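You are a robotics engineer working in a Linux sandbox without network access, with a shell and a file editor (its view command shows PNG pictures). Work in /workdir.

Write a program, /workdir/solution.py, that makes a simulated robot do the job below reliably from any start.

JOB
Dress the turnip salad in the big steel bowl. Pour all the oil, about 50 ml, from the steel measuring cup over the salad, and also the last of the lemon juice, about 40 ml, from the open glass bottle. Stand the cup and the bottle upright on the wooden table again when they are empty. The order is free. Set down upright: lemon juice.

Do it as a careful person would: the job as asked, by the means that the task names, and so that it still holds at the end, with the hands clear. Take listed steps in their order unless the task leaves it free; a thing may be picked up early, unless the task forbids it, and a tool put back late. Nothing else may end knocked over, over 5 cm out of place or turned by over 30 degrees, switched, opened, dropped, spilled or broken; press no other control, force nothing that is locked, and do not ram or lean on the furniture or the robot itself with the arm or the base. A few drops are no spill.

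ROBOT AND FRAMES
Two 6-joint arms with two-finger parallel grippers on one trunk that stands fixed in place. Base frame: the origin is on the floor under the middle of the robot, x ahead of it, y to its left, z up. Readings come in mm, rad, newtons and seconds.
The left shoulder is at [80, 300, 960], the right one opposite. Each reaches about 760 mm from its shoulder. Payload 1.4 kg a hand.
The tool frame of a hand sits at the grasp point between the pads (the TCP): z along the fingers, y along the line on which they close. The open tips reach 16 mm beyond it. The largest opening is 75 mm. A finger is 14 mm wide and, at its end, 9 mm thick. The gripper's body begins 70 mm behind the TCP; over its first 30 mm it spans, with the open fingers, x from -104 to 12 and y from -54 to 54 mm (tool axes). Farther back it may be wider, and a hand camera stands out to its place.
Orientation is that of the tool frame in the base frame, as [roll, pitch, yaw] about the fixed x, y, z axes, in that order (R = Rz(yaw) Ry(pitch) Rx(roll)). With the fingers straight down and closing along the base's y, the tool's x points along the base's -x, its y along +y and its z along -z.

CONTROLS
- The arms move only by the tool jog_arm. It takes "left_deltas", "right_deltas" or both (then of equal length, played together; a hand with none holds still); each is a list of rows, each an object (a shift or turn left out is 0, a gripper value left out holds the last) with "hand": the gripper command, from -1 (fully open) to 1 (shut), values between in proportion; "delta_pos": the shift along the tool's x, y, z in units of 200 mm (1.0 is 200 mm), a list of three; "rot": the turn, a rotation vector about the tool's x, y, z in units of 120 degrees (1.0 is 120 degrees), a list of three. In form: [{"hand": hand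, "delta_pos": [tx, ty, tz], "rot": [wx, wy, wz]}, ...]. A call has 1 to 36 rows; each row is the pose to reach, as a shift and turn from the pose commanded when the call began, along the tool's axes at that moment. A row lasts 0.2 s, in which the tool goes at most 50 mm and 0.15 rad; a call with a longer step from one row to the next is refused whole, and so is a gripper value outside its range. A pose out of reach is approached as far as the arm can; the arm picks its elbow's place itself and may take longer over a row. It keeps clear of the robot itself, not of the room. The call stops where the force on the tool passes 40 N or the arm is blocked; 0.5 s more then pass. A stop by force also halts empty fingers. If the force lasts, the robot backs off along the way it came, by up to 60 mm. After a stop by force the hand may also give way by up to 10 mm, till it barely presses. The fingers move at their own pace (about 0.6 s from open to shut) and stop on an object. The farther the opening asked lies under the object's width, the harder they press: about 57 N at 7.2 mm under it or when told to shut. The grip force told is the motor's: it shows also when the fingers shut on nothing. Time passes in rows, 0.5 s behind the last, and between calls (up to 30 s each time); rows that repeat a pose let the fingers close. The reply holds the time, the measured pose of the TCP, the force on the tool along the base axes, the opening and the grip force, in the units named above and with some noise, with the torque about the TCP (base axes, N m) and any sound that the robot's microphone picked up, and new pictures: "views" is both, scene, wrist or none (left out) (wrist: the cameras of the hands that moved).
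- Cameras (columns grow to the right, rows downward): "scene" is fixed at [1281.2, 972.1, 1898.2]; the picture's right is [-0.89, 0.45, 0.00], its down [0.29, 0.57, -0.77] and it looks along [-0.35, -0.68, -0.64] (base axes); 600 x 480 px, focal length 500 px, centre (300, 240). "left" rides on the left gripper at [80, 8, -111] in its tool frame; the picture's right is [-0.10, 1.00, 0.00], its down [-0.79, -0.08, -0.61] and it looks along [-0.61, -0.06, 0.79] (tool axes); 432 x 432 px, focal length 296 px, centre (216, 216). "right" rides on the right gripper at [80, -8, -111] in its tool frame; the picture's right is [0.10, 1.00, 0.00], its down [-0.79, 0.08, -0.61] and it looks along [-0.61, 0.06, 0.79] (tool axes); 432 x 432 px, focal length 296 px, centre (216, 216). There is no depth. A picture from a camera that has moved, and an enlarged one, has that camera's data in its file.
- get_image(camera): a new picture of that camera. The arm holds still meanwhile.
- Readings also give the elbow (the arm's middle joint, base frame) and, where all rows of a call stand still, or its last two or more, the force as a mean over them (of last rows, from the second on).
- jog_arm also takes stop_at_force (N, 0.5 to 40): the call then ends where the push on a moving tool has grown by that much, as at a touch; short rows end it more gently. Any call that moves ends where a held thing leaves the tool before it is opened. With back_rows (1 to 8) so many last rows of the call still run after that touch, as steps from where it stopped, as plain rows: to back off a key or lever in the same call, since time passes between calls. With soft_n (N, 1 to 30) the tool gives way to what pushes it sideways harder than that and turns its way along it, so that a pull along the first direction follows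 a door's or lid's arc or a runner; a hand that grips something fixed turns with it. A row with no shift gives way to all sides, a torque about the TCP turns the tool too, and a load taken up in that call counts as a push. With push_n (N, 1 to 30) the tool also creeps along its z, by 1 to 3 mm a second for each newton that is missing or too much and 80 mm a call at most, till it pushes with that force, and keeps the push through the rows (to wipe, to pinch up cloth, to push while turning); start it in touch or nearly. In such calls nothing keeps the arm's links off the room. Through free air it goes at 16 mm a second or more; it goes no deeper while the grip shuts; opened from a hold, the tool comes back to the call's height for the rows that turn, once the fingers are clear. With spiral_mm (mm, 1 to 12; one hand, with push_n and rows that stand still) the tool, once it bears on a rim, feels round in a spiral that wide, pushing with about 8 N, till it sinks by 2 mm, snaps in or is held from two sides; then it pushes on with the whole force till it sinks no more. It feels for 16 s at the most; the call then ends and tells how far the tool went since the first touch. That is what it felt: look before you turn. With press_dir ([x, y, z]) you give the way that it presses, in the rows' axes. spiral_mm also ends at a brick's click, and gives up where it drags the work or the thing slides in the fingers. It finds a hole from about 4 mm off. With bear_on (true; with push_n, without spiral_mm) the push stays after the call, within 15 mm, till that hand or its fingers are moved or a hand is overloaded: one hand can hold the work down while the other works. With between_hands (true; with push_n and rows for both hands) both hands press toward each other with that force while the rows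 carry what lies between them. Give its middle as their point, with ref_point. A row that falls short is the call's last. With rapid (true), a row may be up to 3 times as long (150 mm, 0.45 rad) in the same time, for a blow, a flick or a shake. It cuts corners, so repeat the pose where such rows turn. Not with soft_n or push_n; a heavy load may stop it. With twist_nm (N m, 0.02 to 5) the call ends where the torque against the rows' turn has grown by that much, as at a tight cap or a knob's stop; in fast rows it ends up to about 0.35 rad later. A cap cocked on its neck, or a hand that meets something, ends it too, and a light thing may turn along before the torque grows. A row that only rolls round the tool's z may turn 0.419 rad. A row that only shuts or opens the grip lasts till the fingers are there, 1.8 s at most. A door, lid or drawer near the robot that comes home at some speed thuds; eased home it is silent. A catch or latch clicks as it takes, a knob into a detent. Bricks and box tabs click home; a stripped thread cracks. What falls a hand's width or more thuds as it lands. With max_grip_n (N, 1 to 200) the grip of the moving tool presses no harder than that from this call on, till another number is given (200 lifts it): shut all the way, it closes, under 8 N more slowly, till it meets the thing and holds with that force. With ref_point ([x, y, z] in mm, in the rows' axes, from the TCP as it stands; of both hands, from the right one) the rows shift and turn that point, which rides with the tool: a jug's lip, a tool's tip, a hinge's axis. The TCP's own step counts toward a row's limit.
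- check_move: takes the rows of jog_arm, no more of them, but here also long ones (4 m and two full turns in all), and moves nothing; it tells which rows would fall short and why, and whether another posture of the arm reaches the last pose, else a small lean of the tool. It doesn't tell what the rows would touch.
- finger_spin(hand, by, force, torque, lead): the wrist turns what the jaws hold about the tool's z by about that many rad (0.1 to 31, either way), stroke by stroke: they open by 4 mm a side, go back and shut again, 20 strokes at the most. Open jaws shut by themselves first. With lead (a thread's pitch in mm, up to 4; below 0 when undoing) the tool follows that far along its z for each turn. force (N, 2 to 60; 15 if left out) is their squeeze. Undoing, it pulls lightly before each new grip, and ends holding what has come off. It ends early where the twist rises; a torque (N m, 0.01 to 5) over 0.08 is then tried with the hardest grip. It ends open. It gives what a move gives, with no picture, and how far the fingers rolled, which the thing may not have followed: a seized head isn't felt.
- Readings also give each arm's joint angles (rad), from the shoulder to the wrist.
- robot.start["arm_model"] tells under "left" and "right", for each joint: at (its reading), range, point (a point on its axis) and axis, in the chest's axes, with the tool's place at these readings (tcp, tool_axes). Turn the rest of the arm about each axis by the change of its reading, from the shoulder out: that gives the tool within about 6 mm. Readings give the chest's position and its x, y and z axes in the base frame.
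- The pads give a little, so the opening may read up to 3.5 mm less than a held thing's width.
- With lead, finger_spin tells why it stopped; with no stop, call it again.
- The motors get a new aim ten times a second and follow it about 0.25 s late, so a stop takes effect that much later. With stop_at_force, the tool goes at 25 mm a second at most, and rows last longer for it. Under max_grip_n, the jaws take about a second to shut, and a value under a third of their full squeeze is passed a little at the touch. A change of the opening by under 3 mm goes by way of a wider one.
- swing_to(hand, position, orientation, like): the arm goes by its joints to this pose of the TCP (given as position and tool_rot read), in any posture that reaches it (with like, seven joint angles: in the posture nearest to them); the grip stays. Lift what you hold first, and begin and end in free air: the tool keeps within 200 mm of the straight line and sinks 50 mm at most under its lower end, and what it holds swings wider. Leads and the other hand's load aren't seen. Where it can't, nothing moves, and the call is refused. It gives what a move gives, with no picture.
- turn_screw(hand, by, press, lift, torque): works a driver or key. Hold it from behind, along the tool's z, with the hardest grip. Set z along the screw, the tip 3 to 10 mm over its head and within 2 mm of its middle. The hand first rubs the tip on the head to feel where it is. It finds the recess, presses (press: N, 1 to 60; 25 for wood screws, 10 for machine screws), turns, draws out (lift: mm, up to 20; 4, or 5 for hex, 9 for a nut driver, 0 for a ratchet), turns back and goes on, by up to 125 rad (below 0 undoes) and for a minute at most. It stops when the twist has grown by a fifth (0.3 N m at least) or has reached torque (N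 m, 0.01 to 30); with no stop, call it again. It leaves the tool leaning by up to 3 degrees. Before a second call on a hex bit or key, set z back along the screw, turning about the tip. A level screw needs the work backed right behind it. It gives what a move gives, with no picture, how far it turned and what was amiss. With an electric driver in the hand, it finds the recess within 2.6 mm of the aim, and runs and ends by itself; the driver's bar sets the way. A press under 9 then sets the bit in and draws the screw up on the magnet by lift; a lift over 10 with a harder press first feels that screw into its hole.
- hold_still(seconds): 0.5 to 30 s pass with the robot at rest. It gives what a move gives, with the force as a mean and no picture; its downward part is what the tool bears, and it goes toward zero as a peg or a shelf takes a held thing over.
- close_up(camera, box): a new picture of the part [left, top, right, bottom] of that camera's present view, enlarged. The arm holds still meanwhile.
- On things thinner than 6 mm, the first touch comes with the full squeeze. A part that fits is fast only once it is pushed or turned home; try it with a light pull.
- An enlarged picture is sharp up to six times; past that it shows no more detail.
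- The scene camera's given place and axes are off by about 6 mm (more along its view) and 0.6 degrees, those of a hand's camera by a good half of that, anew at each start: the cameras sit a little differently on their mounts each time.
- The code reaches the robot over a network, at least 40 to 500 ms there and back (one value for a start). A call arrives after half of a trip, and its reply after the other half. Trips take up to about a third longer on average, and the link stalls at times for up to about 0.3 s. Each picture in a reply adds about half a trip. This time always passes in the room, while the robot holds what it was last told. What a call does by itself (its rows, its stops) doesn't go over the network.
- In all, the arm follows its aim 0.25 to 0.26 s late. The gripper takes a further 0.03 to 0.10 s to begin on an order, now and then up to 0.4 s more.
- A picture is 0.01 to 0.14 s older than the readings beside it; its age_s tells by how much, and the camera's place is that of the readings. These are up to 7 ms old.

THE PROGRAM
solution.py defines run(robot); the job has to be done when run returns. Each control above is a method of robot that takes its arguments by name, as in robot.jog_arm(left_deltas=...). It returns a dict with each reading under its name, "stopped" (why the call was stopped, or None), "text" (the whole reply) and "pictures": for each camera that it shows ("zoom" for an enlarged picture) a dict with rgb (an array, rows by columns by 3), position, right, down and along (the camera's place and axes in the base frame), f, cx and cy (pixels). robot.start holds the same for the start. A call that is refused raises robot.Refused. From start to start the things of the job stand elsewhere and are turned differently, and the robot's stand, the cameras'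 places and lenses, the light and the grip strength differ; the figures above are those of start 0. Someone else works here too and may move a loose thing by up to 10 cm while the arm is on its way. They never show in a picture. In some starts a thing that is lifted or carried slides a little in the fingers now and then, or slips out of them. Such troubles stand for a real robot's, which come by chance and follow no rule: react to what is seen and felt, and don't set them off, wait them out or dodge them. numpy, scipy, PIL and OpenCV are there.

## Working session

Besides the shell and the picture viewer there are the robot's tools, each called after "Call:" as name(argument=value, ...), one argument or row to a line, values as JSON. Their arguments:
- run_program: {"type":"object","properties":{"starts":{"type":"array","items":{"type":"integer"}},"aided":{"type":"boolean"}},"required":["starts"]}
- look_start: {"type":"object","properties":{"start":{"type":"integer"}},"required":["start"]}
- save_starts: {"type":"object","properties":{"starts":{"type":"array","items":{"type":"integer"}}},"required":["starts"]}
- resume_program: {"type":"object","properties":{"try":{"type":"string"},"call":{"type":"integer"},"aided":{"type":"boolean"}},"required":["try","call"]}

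Start 0 reads:
clock: 0.0
left_position: [398.6, 297.6, 885.0]
left_tool_rot: [-3.133, 0.007, 3.133]
left_contact_force: [0.2, 0.1, 0.3]
left_wrist_torque: [0.0, -0.01, -0.02]
left_gripper_width: 75.0
left_grip_force: 0.1
left_joint angles: [0.003, 0.466, 0.0, 1.627, 1.042, 1.562, -0.005]
left_elbow: [200.6, 299.9, 1192.1]
right_position: [398.2, -303.1, 884.4]
right_tool_rot: [-3.136, 0.005, 3.141]
right_contact_force: [0.7, 0.4, 0.8]
right_wrist_torque: [-0.02, -0.01, -0.01]
right_gripper_width: 74.9
right_grip_force: 0.2
right_joint angles: [-0.005, 0.468, 0.0, 1.628, 1.04, 1.576, -0.005]
right_elbow: [198.3, -300.2, 1198.2]
chest position: [-0.1, 0.1, 960.0]
chest axes: [[1.0, 0.0, 0.0], [0.0, 1.0, 0.0], [0.0, 0.0, 1.0]]
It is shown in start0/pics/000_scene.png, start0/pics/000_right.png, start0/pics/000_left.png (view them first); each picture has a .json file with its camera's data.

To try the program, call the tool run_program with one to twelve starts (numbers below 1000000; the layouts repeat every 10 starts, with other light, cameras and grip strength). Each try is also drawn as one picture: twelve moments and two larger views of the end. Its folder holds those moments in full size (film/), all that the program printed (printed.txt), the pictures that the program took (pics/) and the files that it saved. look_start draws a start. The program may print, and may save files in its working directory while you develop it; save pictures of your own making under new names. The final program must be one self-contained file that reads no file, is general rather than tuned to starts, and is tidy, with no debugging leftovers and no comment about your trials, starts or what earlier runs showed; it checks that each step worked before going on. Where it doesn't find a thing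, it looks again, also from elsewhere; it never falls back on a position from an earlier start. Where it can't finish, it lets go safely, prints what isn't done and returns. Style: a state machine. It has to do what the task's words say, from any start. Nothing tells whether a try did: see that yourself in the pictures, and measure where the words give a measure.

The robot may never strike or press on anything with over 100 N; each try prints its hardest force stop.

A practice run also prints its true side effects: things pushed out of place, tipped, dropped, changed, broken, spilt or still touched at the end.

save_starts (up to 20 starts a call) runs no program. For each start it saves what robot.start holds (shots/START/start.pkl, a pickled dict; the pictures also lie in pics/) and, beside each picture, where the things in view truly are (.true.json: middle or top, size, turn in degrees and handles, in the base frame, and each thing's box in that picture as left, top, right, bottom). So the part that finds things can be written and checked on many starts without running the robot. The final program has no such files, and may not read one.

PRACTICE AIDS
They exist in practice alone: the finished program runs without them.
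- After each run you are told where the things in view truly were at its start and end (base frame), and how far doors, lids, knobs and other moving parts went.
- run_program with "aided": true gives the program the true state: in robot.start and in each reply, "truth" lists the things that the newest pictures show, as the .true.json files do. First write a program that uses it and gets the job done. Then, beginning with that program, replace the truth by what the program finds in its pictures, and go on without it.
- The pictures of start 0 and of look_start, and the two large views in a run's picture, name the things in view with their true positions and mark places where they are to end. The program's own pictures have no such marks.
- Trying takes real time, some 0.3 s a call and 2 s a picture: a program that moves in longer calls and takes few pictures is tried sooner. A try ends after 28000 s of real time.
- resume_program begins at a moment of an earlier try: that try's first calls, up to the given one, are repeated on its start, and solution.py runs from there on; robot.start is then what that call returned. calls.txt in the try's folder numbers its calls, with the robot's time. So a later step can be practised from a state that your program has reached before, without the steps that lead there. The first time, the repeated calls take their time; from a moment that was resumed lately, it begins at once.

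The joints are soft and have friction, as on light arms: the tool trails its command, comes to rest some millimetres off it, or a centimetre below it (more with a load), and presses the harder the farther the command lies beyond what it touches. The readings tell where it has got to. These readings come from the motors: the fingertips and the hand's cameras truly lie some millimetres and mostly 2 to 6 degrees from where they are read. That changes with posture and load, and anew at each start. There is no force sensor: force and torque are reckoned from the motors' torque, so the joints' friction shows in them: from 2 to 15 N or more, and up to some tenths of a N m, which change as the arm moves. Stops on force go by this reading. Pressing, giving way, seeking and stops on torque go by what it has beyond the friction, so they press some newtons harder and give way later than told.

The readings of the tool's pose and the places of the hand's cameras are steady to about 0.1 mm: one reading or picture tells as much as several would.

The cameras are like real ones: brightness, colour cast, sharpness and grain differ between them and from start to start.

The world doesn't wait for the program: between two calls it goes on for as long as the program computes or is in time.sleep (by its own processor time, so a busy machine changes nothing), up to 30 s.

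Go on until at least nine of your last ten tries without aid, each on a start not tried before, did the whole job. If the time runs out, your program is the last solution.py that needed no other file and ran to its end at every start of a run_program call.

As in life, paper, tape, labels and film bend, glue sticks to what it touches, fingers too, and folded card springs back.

```bash
cd /workdir; ls -laR . | head -50; cat start0/pics/*.json; nproc; free -g; python3 -c "import sys, numpy, scipy, cv2, PIL; print(sys.version, numpy.__version__, scipy.__version__, cv2.__version__)"
```

```text
.:
total 16
drwxr-xr-x  4 agent agent 4096 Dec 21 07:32 .
drwxr-xr-x 22 root  root  4096 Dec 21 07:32 ..
drwxr-xr-x  2 agent agent 4096 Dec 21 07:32 pics
drwxr-xr-x  3 agent agent 4096 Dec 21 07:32 start0

./pics:
total 8
drwxr-xr-x 2 agent agent 4096 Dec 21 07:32 .
drwxr-xr-x 4 agent agent 4096 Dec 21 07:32 ..

./start0:
total 12
drwxr-xr-x 3 agent agent 4096 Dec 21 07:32 .
drwxr-xr-x 4 agent agent 4096 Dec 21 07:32 ..
drwxr-xr-x 2 agent agent 4096 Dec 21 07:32 pics

./start0/pics:
total 820
drwxr-xr-x 2 agent agent   4096 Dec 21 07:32 .
drwxr-xr-x 3 agent agent   4096 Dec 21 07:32 ..
-rw-r--r-- 1 agent agent    196 Jan  1  1970 000_left.json
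-rw-r--r-- 1 agent agent 202618 Jan  1  1970 000_left.png
-rw-r--r-- 1 agent agent    196 Jan  1  1970 000_right.json
-rw-r--r-- 1 agent agent 221588 Jan  1  1970 000_right.png
-rw-r--r-- 1 agent agent    195 Jan  1  1970 000_scene.json
-rw-r--r-- 1 agent agent 386747 Jan  1  1970 000_scene.png
{"position": [317.7, 306.7, 995.9], "right": [0.107, 0.9942, -0.0059], "down": [0.7818, -0.0804, 0.6183], "along": [0.6143, -0.0707, -0.7859], "f": 296.1, "cx": 216.0, "cy": 216.0, "age_s": 0.025}{"position": [317.9, -310.4, 995.1], "right": [-0.0969, 0.9953, -0.0043], "down": [0.7834, 0.079, 0.6165], "along": [0.6139, 0.0563, -0.7874], "f": 296.1, "cx": 216.0, "cy": 216.0, "age_s": 0.042}{"position": [1281.2, 972.1, 1898.2], "right": [-0.8917, 0.4527, 0.0], "down": [0.2915, 0.5743, -0.765], "along": [-0.3463, -0.6821, -0.644], "f": 500.4, "cx": 300.0, "cy": 240.0, "age_s": 0.047}2
               total        used        free      shared  buff/cache   available
Mem:               3           0           3           0           0           3
Swap:              0           0           0
3.13.15 (main, Aug  5 2026, 12:25:43) [GCC 15.3.0] 2.3.5 1.16.1 4.12.0
```

View /workdir/start0/pics/000_scene.png

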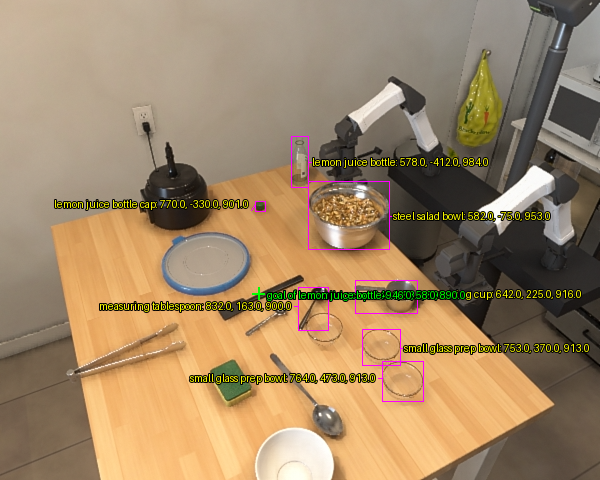

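View /workdir/start0/pics/000_right.png

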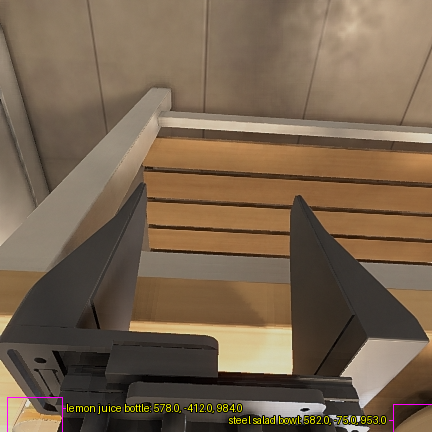

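View /workdir/start0/pics/000_left.png

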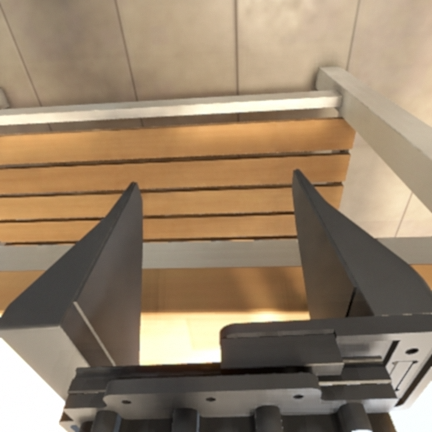

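Call:
save_starts(
  starts=[0,1,2,3,4,5,6,7,8,9,10,11,12,13,14,15,16,17,18,19],
)

```text
shots/0: start.pkl, pics/000_scene.true.json, pics/000_right.true.json, pics/000_left.true.json
shots/1: start.pkl, pics/000_scene.true.json, pics/000_right.true.json, pics/000_left.true.json
shots/2: start.pkl, pics/000_scene.true.json, pics/000_right.true.json, pics/000_left.true.json
shots/3: start.pkl, pics/000_scene.true.json, pics/000_right.true.json, pics/000_left.true.json
shots/4: start.pkl, pics/000_scene.true.json, pics/000_right.true.json, pics/000_left.true.json
shots/5: start.pkl, pics/000_scene.true.json, pics/000_right.true.json, pics/000_left.true.json
shots/6: start.pkl, pics/000_scene.true.json, pics/000_right.true.json, pics/000_left.true.json
shots/7: start.pkl, pics/000_scene.true.json, pics/000_right.true.json, pics/000_left.true.json
shots/8: start.pkl, pics/000_scene.true.json, pics/000_right.true.json, pics/000_left.true.json
shots/9: start.pkl, pics/000_scene.true.json, pics/000_right.true.json, pics/000_left.true.json
shots/10: start.pkl, pics/000_scene.true.json, pics/000_right.true.json, pics/000_left.true.json
shots/11: start.pkl, pics/000_scene.true.json, pics/000_right.true.json, pics/000_left.true.json
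shots/12: start.pkl, pics/000_scene.true.json, pics/000_right.true.json, pics/000_left.true.json
shots/13: start.pkl, pics/000_scene.true.json, pics/000_right.true.json, pics/000_left.true.json
shots/14: start.pkl, pics/000_scene.true.json, pics/000_right.true.json, pics/000_left.true.json
shots/15: start.pkl, pics/000_scene.true.json, pics/000_right.true.json, pics/000_left.true.json
shots/16: start.pkl, pics/000_scene.true.json, pics/000_right.true.json, pics/000_left.true.json
shots/17: start.pkl, pics/000_scene.true.json, pics/000_right.true.json, pics/000_left.true.json
shots/18: start.pkl, pics/000_scene.true.json, pics/000_right.true.json, pics/000_left.true.json
shots/19: start.pkl, pics/000_scene.true.json, pics/000_right.true.json, pics/000_left.true.json
```

Call:
look_start(
  start=1,
)

```text
clock: 0.0
left_position: [322.6, 541.0, 887.2]
left_tool_rot: [3.133, 0.005, -3.14]
left_contact_force: [0.5, 0.3, -0.5]
left_wrist_torque: [0.01, -0.01, 0.01]
left_gripper_width: 75.0
left_grip_force: 0.0
left_joint angles: [-0.663, 0.489, 0.0, 1.585, 1.059, 1.576, -0.661]
left_elbow: [171.0, 391.0, 1193.1]
right_position: [306.2, -300.3, 884.5]
right_tool_rot: [3.134, 0.002, 3.14]
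right_contact_force: [-0.7, -0.4, -0.1]
right_wrist_torque: [0.01, -0.02, -0.02]
right_gripper_width: 75.0
right_grip_force: 0.0
right_joint angles: [-0.005, 0.14, 0.0, 2.065, 0.935, 1.564, -0.005]
right_elbow: [119.8, -300.2, 1221.1]
chest position: [0.1, 0.0, 960.1]
chest axes: [[1.0, 0.0, 0.0], [0.0, 1.0, 0.0], [0.0, 0.0, 1.0]]
pictures: runs/002_start1/pics/000_scene.png, runs/002_start1/pics/000_right.png, runs/002_start1/pics/000_left.png
```

```bash
cd /workdir; ls shots/0 shots/0/pics; cat shots/0/pics/000_scene.true.json; echo; python3 -c "
import pickle,pprint
d=pickle.load(open('shots/0/start.pkl','rb'))
for k,v in d.items():
    if k=='pictures':
        for c,p in v.items(): print(c,{a:(b if a!='rgb' else (b.shape,b.dtype)) for a,b in p.items()})
    else: print(k, repr(v))
"
```

```text
shots/0:
pics
start.pkl

shots/0/pics:
000_left.json
000_left.png
000_left.true.json
000_right.json
000_right.png
000_right.true.json
000_scene.json
000_scene.png
000_scene.true.json
{"time_s": 0.0, "things": [{"name": "measuring cup", "centre": [642.0, 225.0, 916.0], "size": [165.0, 78.0, 52.0], "yaw": -31.0, "tilt": 0, "foot_top_z": [890.0, 942.0], "handles": [[684.0, 200.0, 940.0]], "box": [355, 280, 417, 313]}, {"name": "steel salad bowl", "centre": [582.0, -75.0, 953.0], "size": [244.0, 242.0, 126.0], "yaw": 85.0, "tilt": 0, "foot_top_z": [890.0, 1016.0], "box": [308, 181, 389, 249]}, {"name": "prep table", "top": [946.0, 58.0, 890.0], "size": [1160.0, 910.0], "yaw": 90.0}, {"name": "lemon juice bottle", "centre": [578.0, -412.0, 984.0], "size": [60.0, 60.0, 188.0], "yaw": -101.0, "tilt": 0, "foot_top_z": [890.0, 1078.0], "box": [291, 136, 308, 187]}, {"name": "small glass prep bowl", "centre": [753.0, 370.0, 913.0], "size": [91.0, 87.0, 47.0], "yaw": 90.0, "tilt": 0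, "foot_top_z": [890.0, 937.0], "box": [362, 329, 400, 365]}, {"name": "lemon juice bottle cap", "centre": [770.0, -330.0, 901.0], "size": [31.0, 31.0, 22.0], "yaw": 90.0, "tilt": 0, "foot_top_z": [890.0, 912.0], "box": [255, 201, 265, 211]}, {"name": "small glass prep bowl", "centre": [764.0, 473.0, 913.0], "size": [91.0, 87.0, 47.0], "yaw": 130.0, "tilt": 0, "foot_top_z": [890.0, 937.0], "box": [382, 361, 423, 401]}, {"name": "measuring tablespoon", "centre": [832.0, 163.0, 900.0], "size": [154.0, 46.0, 22.0], "yaw": 38.0, "tilt": 0, "foot_top_z": [889.0, 911.0], "handles": [[856.0, 182.0, 901.0]], "box": [298, 287, 328, 330]}]}
stopped None
text 'clock: 0.0\nleft_position: [398.6, 297.6, 885.0]\nleft_tool_rot: [-3.133, 0.007, 3.133]\nleft_contact_force: [0.2, 0.1, 0.3]\nleft_wrist_torque: [0.0, -0.01, -0.02]\nleft_gripper_width: 75.0\nleft_grip_force: 0.1\nleft_joint angles: [0.003, 0.466, 0.0, 1.627, 1.042, 1.562, -0.005]\nleft_elbow: [200.6, 299.9, 1192.1]\nright_position: [398.2, -303.1, 884.4]\nright_tool_rot: [-3.136, 0.005, 3.141]\nright_contact_force: [0.7, 0.4, 0.8]\nright_wrist_torque: [-0.02, -0.01, -0.01]\nright_gripper_width: 74.9\nright_grip_force: 0.2\nright_joint angles: [-0.005, 0.468, 0.0, 1.628, 1.04, 1.576, -0.005]\nright_elbow: [198.3, -300.2, 1198.2]\nchest position: [-0.1, 0.1, 960.0]\nchest axes: [[1.0, 0.0, 0.0], [0.0, 1.0, 0.0], [0.0, 0.0, 1.0]]'
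clock 0.0
left_position [398.6, 297.6, 885.0]
left_tool_rot [-3.133, 0.007, 3.133]
left_contact_force [0.2, 0.1, 0.3]
left_wrist_torque [0.0, -0.01, -0.02]
left_gripper_width 75.0
left_grip_force 0.1
left_joint angles [0.003, 0.466, 0.0, 1.627, 1.042, 1.562, -0.005]
left_elbow [200.6, 299.9, 1192.1]
right_position [398.2, -303.1, 884.4]
right_tool_rot [-3.136, 0.005, 3.141]
right_contact_force [0.7, 0.4, 0.8]
right_wrist_torque [-0.02, -0.01, -0.01]
right_gripper_width 74.9
right_grip_force 0.2
right_joint angles [-0.005, 0.468, 0.0, 1.628, 1.04, 1.576, -0.005]
right_elbow [198.3, -300.2, 1198.2]
chest position [-0.1, 0.1, 960.0]
chest axes [[1.0, 0.0, 0.0], [0.0, 1.0, 0.0], [0.0, 0.0, 1.0]]
scene {'position': array([1281.2,  972.1, 1898.2]), 'right': array([-0.8917,  0.4527,  0.    ]), 'down': array([ 0.2915,  0.5743, -0.765 ]), 'along': array([-0.3463, -0.6821, -0.644 ]), 'f': 500.4, 'cx': 300.0, 'cy': 240.0, 'age_s': 0.047, 'rgb': ((480, 600, 3), dtype('uint8'))}
right {'position': array([ 317.9, -310.4,  995.1]), 'right': array([-0.0969,  0.9953, -0.0043]), 'down': array([0.7834, 0.079 , 0.6165]), 'along': array([ 0.6139,  0.0563, -0.7874]), 'f': 296.1, 'cx': 216.0, 'cy': 216.0, 'age_s': 0.042, 'rgb': ((432, 432, 3), dtype('uint8'))}
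left {'position': array([317.7, 306.7, 995.9]), 'right': array([ 0.107 ,  0.9942, -0.0059]), 'down': array([ 0.7818, -0.0804,  0.6183]), 'along': array([ 0.6143, -0.0707, -0.7859]), 'f': 296.1, 'cx': 216.0, 'cy': 216.0, 'age_s': 0.025, 'rgb': ((432, 432, 3), dtype('uint8'))}
arm_model {'left': {'at': [0.00384, 0.46618, 0.0, 1.627, 1.04161, 1.56277, -0.00559], 'range': [[-2.58309, 3.01942], [-1.53589, 2.05949], [0.0, 0.0], [0.03491, 3.05433], [-1.53589, 1.53589], [0.03491, 3.10669], [-2.05949, 2.05949]], 'point': [[60.0, 300.0, -40.9], [80.0, 299.9, 0.0], [80.0, 299.9, 0.0], [198.7, 299.4, 235.8], [440.9, 298.5, 165.6], [480.9, 298.4, 91.8], [441.7, 298.3, 56.3]], 'axis': [[0.0, 0.0, -1.0], [0.0038, 1.0, 0.0], [0.0, 0.0, 0.0], [0.0038, 1.0, 0.0], [0.0038, 1.0, 0.0], [1.0, -0.0038, 0.0068], [-0.0067, 0.008, 0.9999]], 'slides': [False, False, False, False, False, False, False], 'tcp': [398.6, 297.6, -75.0], 'tool_axes': [[-0.9999, 0.0094, -0.0068], [0.0094, 0.9999, -0.008], [0.0067, -0.008, -0.9999]]}, 'right': {'at': [-0.00541, 0.46705, 0.0, 1.62892, 1.04039, 1.57586, -0.00471], 'range': [[-2.58309, 3.01942], [-1.53589, 2.05949], [0.0, 0.0], [0.03491, 3.05433], [-1.53589, 1.53589], [0.03491, 3.10669], [-2.05949, 2.05949]], 'point': [[60.0, -300.0, -40.9], [80.0, -300.1, 0.0], [80.0, -300.1, 0.0], [198.9, -300.7, 235.7], [440.9, -302.1, 164.8], [480.8, -302.3, 91.0], [441.5, -302.3, 55.5]], 'axis': [[0.0, 0.0, 1.0], [0.0055, 1.0, 0.0], [0.0, 0.0, 0.0], [0.0055, 1.0, 0.0], [0.0055, 1.0, 0.0], [-1.0, 0.0055, -0.0053], [0.0052, -0.0052, -1.0]], 'slides': [False, False, False, False, False, False, False], 'tcp': [398.2, -302.9, -75.7], 'tool_axes': [[-1.0, 0.0007, -0.0052], [0.0007, 1.0, -0.0052], [0.0052, -0.0052, -1.0]]}}
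```

View /workdir/runs/002_start1/pics/000_scene.png

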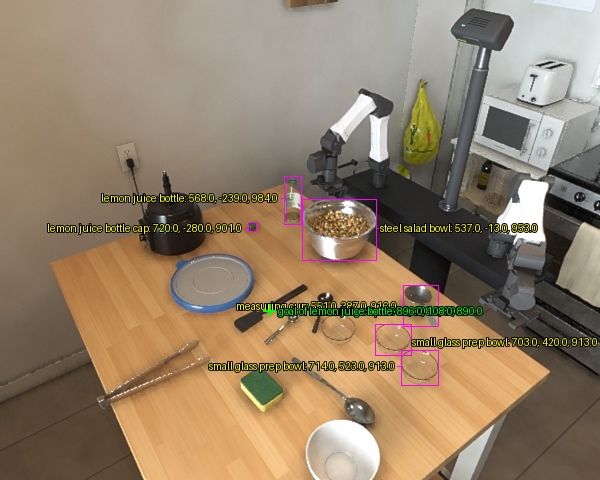

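```bash
cd /workdir; python3 -c "
import pickle,json,numpy as np
from PIL import Image
for s in range(20):
    d=pickle.load(open(f'shots/{s}/start.pkl','rb'))
    t=json.load(open(f'shots/{s}/pics/000_scene.true.json'))['things']
    p=d['pictures']['scene']
    print('==',s,'cam',p['position'],p['along'],p['f'],'L',d['left_position'],'R',d['right_position'])
    for o in t:
        if s<10 or o['name'] in('measuring cup','lemon juice bottle','steel salad bowl','prep table'):
            print('   ',o['name'],o.get('centre',o.get('top')),o['size'],o['yaw'],o.get('handles',''))
ims=[pickle.load(open(f'shots/{s}/start.pkl','rb'))['pictures']['scene']['rgb'] for s in range(12)]
import os; os.makedirs('v',exist_ok=True)
Image.fromarray(np.vstack([np.hstack(ims[0:3]),np.hstack(ims[3:6])])).save('v/a.png')
Image.fromarray(np.vstack([np.hstack(ims[6:9]),np.hstack(ims[9:12])])).save('v/b.png')
"
```

```text
== 0 cam [1281.2  972.1 1898.2] [-0.3463 -0.6821 -0.644 ] 500.4 L [398.6, 297.6, 885.0] R [398.2, -303.1, 884.4]
    measuring cup [642.0, 225.0, 916.0] [165.0, 78.0, 52.0] -31.0 [[684.0, 200.0, 940.0]]
    steel salad bowl [582.0, -75.0, 953.0] [244.0, 242.0, 126.0] 85.0 
    prep table [946.0, 58.0, 890.0] [1160.0, 910.0] 90.0 
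    lemon juice bottle [578.0, -412.0, 984.0] [60.0, 60.0, 188.0] -101.0 
    small glass prep bowl [753.0, 370.0, 913.0] [91.0, 87.0, 47.0] 90.0 
    lemon juice bottle cap [770.0, -330.0, 901.0] [31.0, 31.0, 22.0] 90.0 
    small glass prep bowl [764.0, 473.0, 913.0] [91.0, 87.0, 47.0] 130.0 
    measuring tablespoon [832.0, 163.0, 900.0] [154.0, 46.0, 22.0] 38.0 [[856.0, 182.0, 901.0]]
== 1 cam [1398.   964.7 1853.6] [-0.4708 -0.6616 -0.5836] 465.3 L [322.6, 541.0, 887.2] R [306.2, -300.3, 884.5]
    measuring cup [551.0, 387.0, 916.0] [165.0, 78.0, 52.0] 64.0 [[572.0, 431.0, 940.0]]
    steel salad bowl [537.0, -13.0, 953.0] [244.0, 242.0, 126.0] -1.0 
    prep table [896.0, 108.0, 890.0] [1160.0, 910.0] 90.0 
    lemon juice bottle [568.0, -239.0, 984.0] [60.0, 60.0, 188.0] -12.0 
    small glass prep bowl [714.0, 523.0, 913.0] [91.0, 87.0, 47.0] 130.0 
    small glass prep bowl [703.0, 420.0, 913.0] [91.0, 87.0, 47.0] 90.0 
    lemon juice bottle cap [720.0, -280.0, 901.0] [31.0, 31.0, 22.0] 90.0 
== 2 cam [ 763.1 1174.1 1754.4] [-0.0112 -0.7867 -0.6173] 529.4 L [306.2, 302.5, 885.8] R [306.6, -300.1, 884.6]
    measuring cup [485.0, 256.0, 916.0] [165.0, 78.0, 52.0] -91.0 [[484.0, 207.0, 940.0]]
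    steel salad bowl [618.0, -22.0, 953.0] [244.0, 242.0, 126.0] 90.0 
    prep table [896.0, 58.0, 890.0] [1160.0, 910.0] 90.0 
    lemon juice bottle [525.0, -233.0, 984.0] [60.0, 60.0, 188.0] -73.0 
    small glass prep bowl [703.0, 370.0, 913.0] [91.0, 87.0, 47.0] 90.0 
    lemon juice bottle cap [720.0, -330.0, 901.0] [31.0, 31.0, 22.0] 90.0 
    small glass prep bowl [714.0, 473.0, 913.0] [91.0, 87.0, 47.0] 130.0 
== 3 cam [1743.3 -353.8 1905.3] [-0.6543  0.1737 -0.736 ] 402.8 L [308.1, 298.1, 885.5] R [305.9, -300.3, 884.6]
    measuring cup [472.0, 189.0, 916.0] [165.0, 78.0, 52.0] -86.0 [[476.0, 140.0, 940.0]]
    steel salad bowl [544.0, -85.0, 953.0] [244.0, 242.0, 126.0] -173.0 
    prep table [896.0, 8.0, 890.0] [1160.0, 910.0] 90.0 
    lemon juice bottle [509.0, -436.0, 984.0] [60.0, 60.0, 188.0] 138.0 
    small glass prep bowl [703.0, 320.0, 913.0] [91.0, 87.0, 47.0] 90.0 
    lemon juice bottle cap [720.0, -380.0, 901.0] [31.0, 31.0, 22.0] 90.0 
    small glass prep bowl [714.0, 423.0, 913.0] [91.0, 87.0, 47.0] 130.0 
== 4 cam [ 989.1 1020.4 1905.2] [-0.2074 -0.6993 -0.684 ] 551.7 L [306.1, 297.9, 885.0] R [305.7, -302.3, 884.3]
    measuring cup [519.0, 277.0, 916.0] [165.0, 78.0, 52.0] -108.0 [[503.0, 231.0, 940.0]]
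    steel salad bowl [514.0, -113.0, 953.0] [244.0, 242.0, 126.0] -87.0 
    prep table [846.0, 58.0, 890.0] [1160.0, 910.0] 90.0 
    lemon juice bottle [554.0, -295.0, 984.0] [60.0, 60.0, 188.0] -109.0 
    small glass prep bowl [653.0, 370.0, 913.0] [91.0, 87.0, 47.0] 90.0 
    lemon juice bottle cap [670.0, -330.0, 901.0] [31.0, 31.0, 22.0] 90.0 
    small glass prep bowl [664.0, 473.0, 913.0] [91.0, 87.0, 47.0] 130.0 
    measuring tablespoon [732.0, 163.0, 900.0] [154.0, 46.0, 22.0] 38.0 [[756.0, 182.0, 901.0]]
    small glass prep bowl [749.0, 261.0, 913.0] [91.0, 87.0, 47.0] 170.0 
== 5 cam [ 984.3 1051.1 1873.3] [-0.2046 -0.7175 -0.6658] 562.4 L [306.4, 302.3, 885.2] R [303.6, -299.2, 884.5]
    measuring cup [515.0, 258.0, 916.0] [165.0, 78.0, 52.0] -76.0 [[527.0, 211.0, 940.0]]
    steel salad bowl [500.0, -65.0, 953.0] [244.0, 242.0, 126.0] -2.0 
    prep table [846.0, 58.0, 890.0] [1160.0, 910.0] 90.0 
    lemon juice bottle [547.0, -256.0, 984.0] [60.0, 60.0, 188.0] -50.0 
    small glass prep bowl [653.0, 370.0, 913.0] [91.0, 87.0, 47.0] 90.0 
    lemon juice bottle cap [670.0, -330.0, 901.0] [31.0, 31.0, 22.0] 90.0 
    small glass prep bowl [664.0, 473.0, 913.0] [91.0, 87.0, 47.0] 130.0 
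    measuring tablespoon [732.0, 163.0, 900.0] [154.0, 46.0, 22.0] 38.0 [[756.0, 182.0, 901.0]]
    small glass prep bowl [749.0, 261.0, 913.0] [91.0, 87.0, 47.0] 170.0 
== 6 cam [1171.6 1077.8 1877.4] [-0.3022 -0.7091 -0.6371] 521.8 L [307.4, 298.5, 885.0] R [306.0, -300.9, 884.1]
    measuring cup [536.0, 310.0, 916.0] [165.0, 78.0, 52.0] -46.0 [[570.0, 275.0, 940.0]]
    steel salad bowl [570.0, -33.0, 953.0] [244.0, 242.0, 126.0] 90.0 
    prep table [896.0, 108.0, 890.0] [1160.0, 910.0] 90.0 
    lemon juice bottle [471.0, -268.0, 984.0] [60.0, 60.0, 188.0] 121.0 
    small glass prep bowl [703.0, 420.0, 913.0] [91.0, 87.0, 47.0] 90.0 
    lemon juice bottle cap [720.0, -280.0, 901.0] [31.0, 31.0, 22.0] 90.0 
== 7 cam [1863.7  142.9 1755. ] [-0.8117 -0.1786 -0.5561] 478.3 L [304.5, 299.6, 887.8] R [306.7, -301.9, 884.8]
    measuring cup [553.0, 208.0, 916.0] [165.0, 78.0, 52.0] 56.0 [[580.0, 249.0, 940.0]]
    steel salad bowl [568.0, -22.0, 953.0] [244.0, 242.0, 126.0] 90.0 
    prep table [846.0, 58.0, 890.0] [1160.0, 910.0] 90.0 
    lemon juice bottle [498.0, -192.0, 984.0] [60.0, 60.0, 188.0] -175.0 
    small glass prep bowl [653.0, 370.0, 913.0] [91.0, 87.0, 47.0] 90.0 
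    lemon juice bottle cap [670.0, -330.0, 901.0] [31.0, 31.0, 22.0] 90.0 
    small glass prep bowl [664.0, 473.0, 913.0] [91.0, 87.0, 47.0] 130.0 
    measuring tablespoon [732.0, 163.0, 900.0] [154.0, 46.0, 22.0] 38.0 [[756.0, 182.0, 901.0]]
    small glass prep bowl [749.0, 261.0, 913.0] [91.0, 87.0, 47.0] 170.0 
== 8 cam [1719.7 -411.7 1875.2] [-0.6302  0.2499 -0.7351] 388.8 L [307.1, 299.8, 885.8] R [306.9, -300.4, 884.7]
    measuring cup [456.0, 289.0, 916.0] [165.0, 78.0, 52.0] -85.0 [[460.0, 240.0, 940.0]]
    steel salad bowl [544.0, -27.0, 953.0] [244.0, 242.0, 126.0] -105.0 
    prep table [896.0, 58.0, 890.0] [1160.0, 910.0] 90.0 
    lemon juice bottle [540.0, -269.0, 984.0] [60.0, 60.0, 188.0] -104.0 
    small glass prep bowl [703.0, 370.0, 913.0] [91.0, 87.0, 47.0] 90.0 
    lemon juice bottle cap [720.0, -330.0, 901.0] [31.0, 31.0, 22.0] 90.0 
    small glass prep bowl [714.0, 473.0, 913.0] [91.0, 87.0, 47.0] 130.0 
== 9 cam [1363.7  898.7 1900.4] [-0.441  -0.6452 -0.6239] 472.6 L [306.6, 300.3, 884.8] R [306.9, -300.3, 884.3]
    measuring cup [540.0, 248.0, 916.0] [165.0, 78.0, 52.0] -38.0 [[578.0, 217.0, 940.0]]
    steel salad bowl [532.0, -11.0, 953.0] [244.0, 242.0, 126.0] -84.0 
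    prep table [896.0, 58.0, 890.0] [1160.0, 910.0] 90.0 
    lemon juice bottle [531.0, -205.0, 984.0] [60.0, 60.0, 188.0] -38.0 
    small glass prep bowl [703.0, 370.0, 913.0] [91.0, 87.0, 47.0] 90.0 
    lemon juice bottle cap [720.0, -330.0, 901.0] [31.0, 31.0, 22.0] 90.0 
    small glass prep bowl [714.0, 473.0, 913.0] [91.0, 87.0, 47.0] 130.0 
== 10 cam [ 431.8 1088.4 1723. ] [ 0.1645 -0.7552 -0.6345] 470.5 L [398.6, 303.6, 884.9] R [398.2, -302.8, 884.1]
    measuring cup [642.0, 225.0, 916.0] [165.0, 78.0, 52.0] -31.0 [[684.0, 200.0, 940.0]]
    steel salad bowl [582.0, -75.0, 953.0] [244.0, 242.0, 126.0] 85.0 
    prep table [946.0, 58.0, 890.0] [1160.0, 910.0] 90.0 
    lemon juice bottle [578.0, -412.0, 984.0] [60.0, 60.0, 188.0] -101.0 
== 11 cam [ 429.4 1460.4 1917.1] [ 0.1337 -0.7871 -0.6021] 654.5 L [322.6, 540.5, 887.2] R [305.9, -299.6, 884.5]
    measuring cup [551.0, 387.0, 916.0] [165.0, 78.0, 52.0] 64.0 [[572.0, 431.0, 940.0]]
    steel salad bowl [537.0, -13.0, 953.0] [244.0, 242.0, 126.0] -1.0 
    prep table [896.0, 108.0, 890.0] [1160.0, 910.0] 90.0 
    lemon juice bottle [568.0, -239.0, 984.0] [60.0, 60.0, 188.0] -12.0 
== 12 cam [  52.6  797.5 1864.9] [ 0.3247 -0.5692 -0.7554] 472.6 L [306.4, 300.9, 885.5] R [306.8, -299.3, 884.5]
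    measuring cup [485.0, 256.0, 916.0] [165.0, 78.0, 52.0] -91.0 [[484.0, 207.0, 940.0]]
    steel salad bowl [618.0, -22.0, 953.0] [244.0, 242.0, 126.0] 90.0 
    prep table [896.0, 58.0, 890.0] [1160.0, 910.0] 90.0 
    lemon juice bottle [525.0, -233.0, 984.0] [60.0, 60.0, 188.0] -73.0 
== 13 cam [1360.6  755.2 2000.4] [-0.4369 -0.5888 -0.68  ] 473.8 L [308.3, 300.2, 884.9] R [306.2, -299.8, 884.3]
    measuring cup [472.0, 189.0, 916.0] [165.0, 78.0, 52.0] -86.0 [[476.0, 140.0, 940.0]]
    steel salad bowl [544.0, -85.0, 953.0] [244.0, 242.0, 126.0] -173.0 
    prep table [896.0, 8.0, 890.0] [1160.0, 910.0] 90.0 
    lemon juice bottle [509.0, -436.0, 984.0] [60.0, 60.0, 188.0] 138.0 
== 14 cam [ 756.3  993.9 1962. ] [-0.0665 -0.6486 -0.7582] 494.2 L [306.2, 300.6, 884.6] R [305.7, -301.2, 884.2]
    measuring cup [519.0, 277.0, 916.0] [165.0, 78.0, 52.0] -108.0 [[503.0, 231.0, 940.0]]
    steel salad bowl [514.0, -113.0, 953.0] [244.0, 242.0, 126.0] -87.0 
    prep table [846.0, 58.0, 890.0] [1160.0, 910.0] 90.0 
    lemon juice bottle [554.0, -295.0, 984.0] [60.0, 60.0, 188.0] -109.0 
== 15 cam [1105.4 1108.8 1738.8] [-0.3081 -0.7772 -0.5486] 514.6 L [306.2, 298.4, 885.2] R [304.9, -302.7, 884.4]
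    measuring cup [515.0, 258.0, 916.0] [165.0, 78.0, 52.0] -76.0 [[527.0, 211.0, 940.0]]
    steel salad bowl [500.0, -65.0, 953.0] [244.0, 242.0, 126.0] -2.0 
    prep table [846.0, 58.0, 890.0] [1160.0, 910.0] 90.0 
    lemon juice bottle [547.0, -256.0, 984.0] [60.0, 60.0, 188.0] -50.0 
== 16 cam [1375.4  863.4 1983.6] [-0.4487 -0.5956 -0.6663] 471.4 L [307.8, 300.0, 884.9] R [306.1, -300.0, 884.2]
    measuring cup [536.0, 310.0, 916.0] [165.0, 78.0, 52.0] -46.0 [[570.0, 275.0, 940.0]]
    steel salad bowl [570.0, -33.0, 953.0] [244.0, 242.0, 126.0] 90.0 
    prep table [896.0, 108.0, 890.0] [1160.0, 910.0] 90.0 
    lemon juice bottle [471.0, -268.0, 984.0] [60.0, 60.0, 188.0] 121.0 
== 17 cam [1186.5  942.5 1923.9] [-0.344  -0.6563 -0.6715] 498.3 L [302.3, 299.8, 887.7] R [306.4, -300.8, 884.8]
    measuring cup [553.0, 208.0, 916.0] [165.0, 78.0, 52.0] 56.0 [[580.0, 249.0, 940.0]]
    steel salad bowl [568.0, -22.0, 953.0] [244.0, 242.0, 126.0] 90.0 
    prep table [846.0, 58.0, 890.0] [1160.0, 910.0] 90.0 
    lemon juice bottle [498.0, -192.0, 984.0] [60.0, 60.0, 188.0] -175.0 
== 18 cam [ 777.5  899.5 2106. ] [-0.0347 -0.5436 -0.8387] 513.1 L [307.1, 299.3, 885.5] R [306.8, -300.3, 884.3]
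    measuring cup [456.0, 289.0, 916.0] [165.0, 78.0, 52.0] -85.0 [[460.0, 240.0, 940.0]]
    steel salad bowl [544.0, -27.0, 953.0] [244.0, 242.0, 126.0] -105.0 
    prep table [896.0, 58.0, 890.0] [1160.0, 910.0] 90.0 
    lemon juice bottle [540.0, -269.0, 984.0] [60.0, 60.0, 188.0] -104.0 
== 19 cam [ 367.7 1018.4 1829.9] [ 0.1571 -0.6768 -0.7192] 481.2 L [306.8, 298.4, 884.8] R [306.9, -300.1, 884.4]
    measuring cup [540.0, 248.0, 916.0] [165.0, 78.0, 52.0] -38.0 [[578.0, 217.0, 940.0]]
    steel salad bowl [532.0, -11.0, 953.0] [244.0, 242.0, 126.0] -84.0 
    prep table [896.0, 58.0, 890.0] [1160.0, 910.0] 90.0 
    lemon juice bottle [531.0, -205.0, 984.0] [60.0, 60.0, 188.0] -38.0 
```

View /workdir/v/a.png

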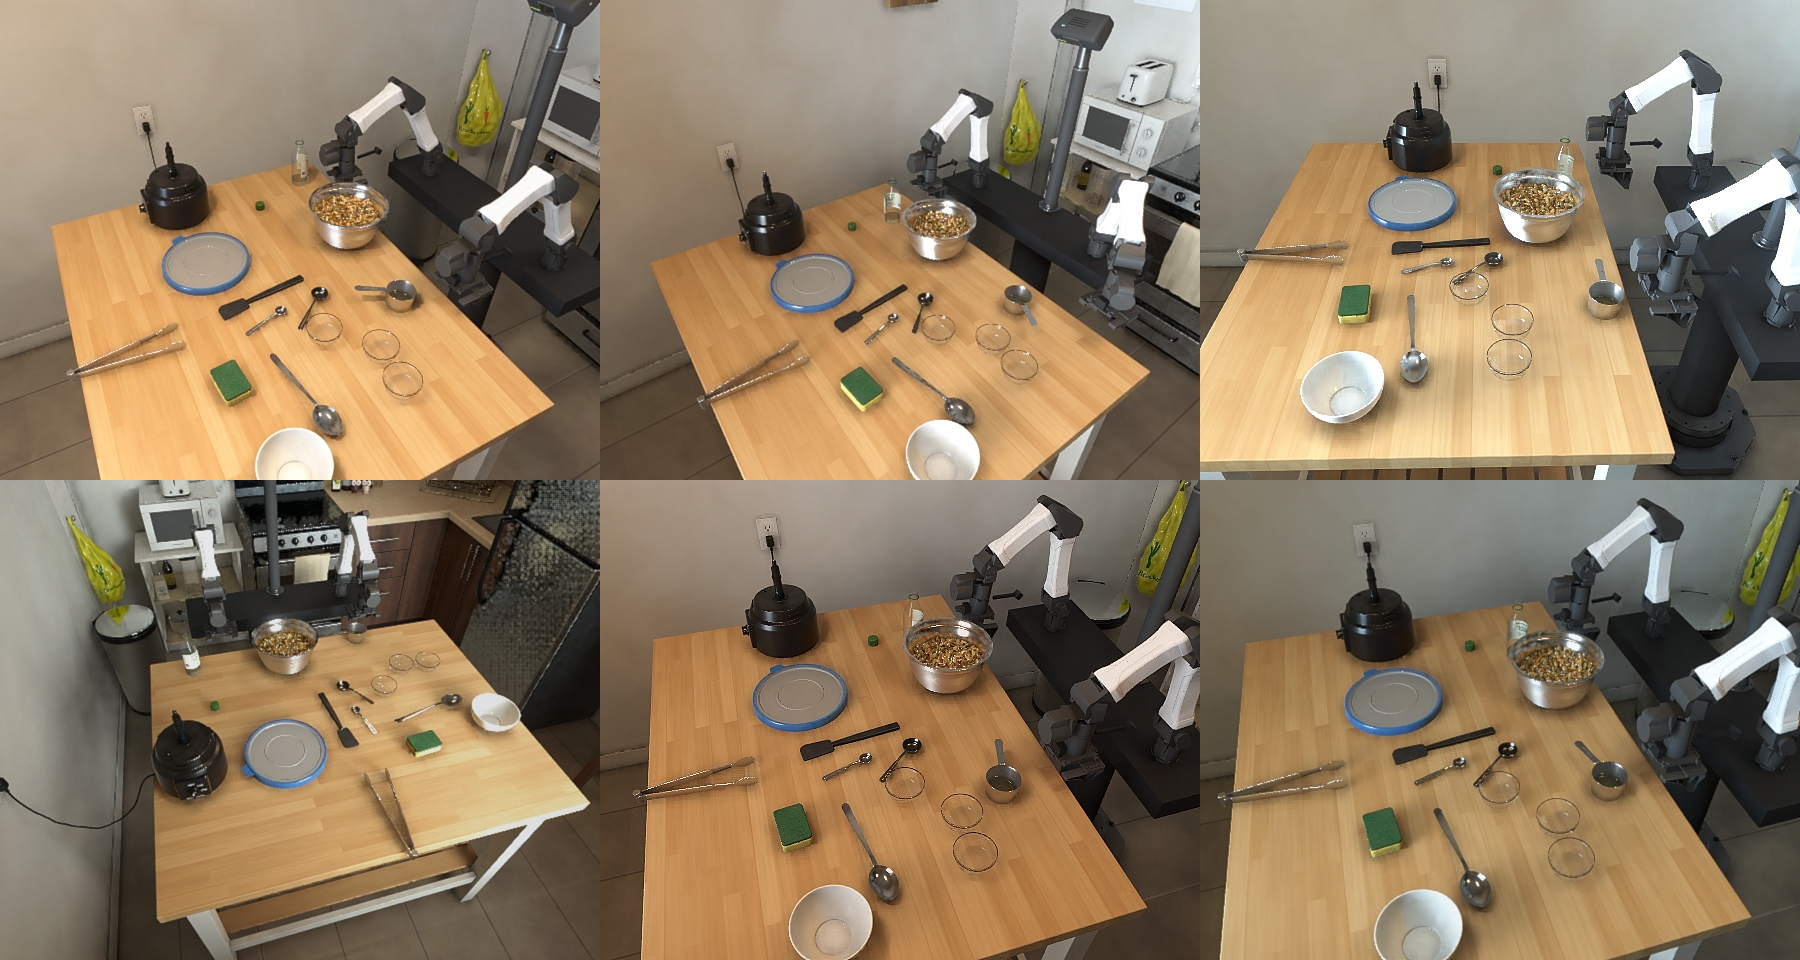

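View /workdir/v/b.png

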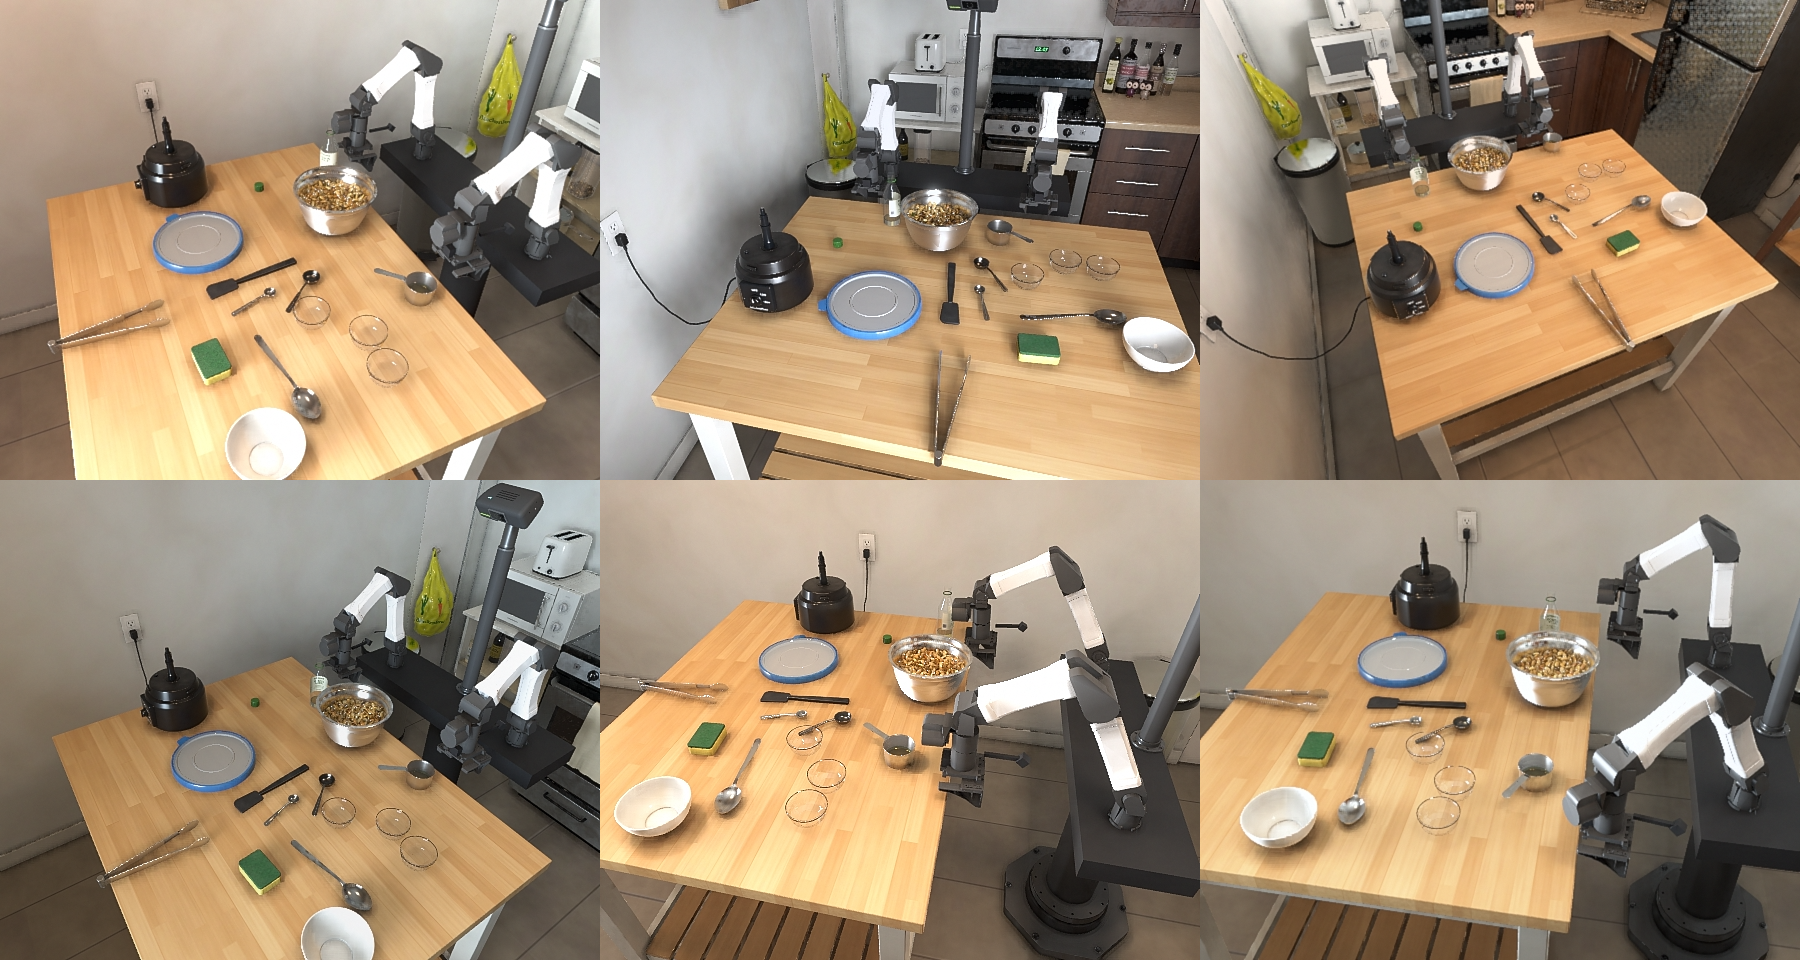

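```bash
mkdir -p /workdir/dev && cd /workdir && cat > dev/kin.py <<'EOF'
import numpy as np
from scipy.spatial.transform import Rotation as Rot

def rot(axis, a):
    return Rot.from_rotvec(np.asarray(axis, float) * a).as_matrix()

def fk_model(m, q, chest=(0,0,960.)):
    R = np.eye(3); t = np.zeros(3)
    for i in range(7):
        ax = np.array(m['axis'][i]); 
        if not ax.any(): continue
        ax = ax/np.linalg.norm(ax); p = np.array(m['point'][i])
        Ri = rot(ax, q[i]-m['at'][i])
        t = t + R @ (p - Ri @ p); R = R @ Ri
    return R @ np.array(m['tcp']) + t + np.array(chest), R @ np.array(m['tool_axes']).T
EOF
python3 - <<'EOF'
import pickle,sys,numpy as np
sys.path.insert(0,'/workdir/dev')
from kin import *
np.set_printoptions(precision=3,suppress=True)
for s in range(4):
    d=pickle.load(open(f'/workdir/shots/{s}/start.pkl','rb'))
    for side in ('left','right'):
        m=d['arm_model'][side]
        p,R=fk_model(m,[0,0,0,np.pi/2,np.pi/2,np.pi/2,0])
        print(s,side,p,R.ravel())
m=d['arm_model']['left']
P=np.array(m['point']);
print(np.linalg.norm(P[3]-P[1]),np.linalg.norm(P[4]-P[3]))
print(np.arctan2((P[3]-P[1])[0],(P[3]-P[1])[2])-m['at'][1], np.arctan2((P[4]-P[3])[0],(P[4]-P[3])[2])-m['at'][1]-m['at'][3])
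EOF
cat > solution.py <<'EOF'
import numpy as np, pickle
from scipy.spatial.transform import Rotation as Rot, Slerp
np.set_printoptions(precision=3,suppress=True,linewidth=160)
def pose(r, side):
    return np.array(r[side+'_position'],float), Rot.from_euler('xyz', r[side+'_tool_rot']).as_matrix()
def toolR(yaw=0,pitch=0):
    # pitch: 0 = down, 90 = forward
    return Rot.from_euler('z',yaw,degrees=True).as_matrix() @ Rot.from_euler('y',-pitch,degrees=True).as_matrix() @ np.diag([-1.,1,-1])
def proj(c,P):
    d=np.asarray(P,float)-c['position']; z=d@c['along']
    return np.array([c['cx']+c['f']*(d@c['right'])/z,c['cy']+c['f']*(d@c['down'])/z])
def run(robot):
    r=robot.start; log=[]
    T={t['name']:t for t in r['truth']} if isinstance(r['truth'],list) else r['truth']
    print(type(r['truth']), str(r['truth'])[:600])
    cmd={s:pose(r,s) for s in ('left','right')}
    def go(views='wrist',**tg):
        n=1
        for s,(p,R) in tg.items():
            n=max(n,int(np.ceil(np.linalg.norm(p-cmd[s][0])/35)),int(np.ceil(Rot.from_matrix(cmd[s][1].T@R).magnitude()/0.12)))
        kw={}
        for s,(p,R) in tg.items():
            p0,R0=cmd[s]; d=R0.T@(np.array(p)-p0); w=Rot.from_matrix(R0.T@R).as_rotvec()
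            kw[s+'_deltas']=[dict(delta_pos=list(d*k/n/200),rot=list(w*k/n/np.radians(120))) for k in list(range(1,n+1))+[n]]
            cmd[s]=(np.array(p,float),R)
        if views: kw['views']=views
        r=robot.jog_arm(**kw); log.append(r)
        for s in tg:
            p,R=pose(r,s); print(s,'cmd',cmd[s][0],'err',p-cmd[s][0],np.degrees(Rot.from_matrix(R@cmd[s][1].T).as_rotvec()),r[s+'_contact_force'],r['stopped'])
        return r
    sc=r['pictures']['scene']
    cup=np.array(T['measuring cup']['centre']); bot=np.array(T['lemon juice bottle']['centre']); bowl=np.array(T['steel salad bowl']['centre'])
    for P,h in ((cup,50),(bot,50),(bowl,65)):
        u,v=proj(sc,P); z=robot.close_up(camera='scene',box=[int(u-h),int(v-h),int(u+h),int(v+h)]); log.append(z)
        print({k:(x if k!='rgb' else x.shape) for k,x in z['pictures']['zoom'].items()})
    print(z['text'])
    up=np.array([0,0,280.])
    r=go(left=(cmd['left'][0]+up,toolR()),right=(cmd['right'][0]+up,toolR()))
    print(r['text'])
    r=go(views='both',left=(np.array([330,300,1200.]),toolR(0,25)),right=(np.array([330,-300,1200.]),toolR(0,25)))
    r=go(left=(np.array([cup[0]-40,cup[1],1060.]),toolR(0,0)),right=(np.array([bot[0]-130,bot[1],1110.]),toolR(0,50)))
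    r=go(left=(np.array([cup[0]-20,cup[1],1000.]),toolR(0,0)),right=(np.array([bot[0]-90,bot[1],1040.]),toolR(0,55)))
    pickle.dump(log,open('log.pkl','wb'))
EOF
```

```text
0 left [ 281.042  299.984 1043.69 ] [-1. -0. -0. -0.  1.  0.  0. -0. -1.]
0 right [ 281.027 -300.011 1043.703] [-1. -0. -0. -0.  1. -0.  0. -0. -1.]
1 left [ 280.997  299.967 1043.713] [-1.  0.  0.  0.  1. -0. -0.  0. -1.]
1 right [ 280.983 -300.043 1043.697] [-1.  0. -0.  0.  1. -0.  0. -0. -1.]
2 left [ 280.955  299.997 1043.742] [-1.  0. -0.  0.  1.  0.  0.  0. -1.]
2 right [ 281.021 -299.985 1043.735] [-1. -0.  0. -0.  1.  0. -0.  0. -1.]
3 left [ 281.008  300.005 1043.745] [-1.  0.  0.  0.  1. -0. -0. -0. -1.]
3 right [ 280.956 -300.017 1043.641] [-1. -0. -0. -0.  1. -0.  0. -0. -1.]
264.0383305506987 252.33224130102755
-0.00013468225727525374 -0.24008517504125426
```

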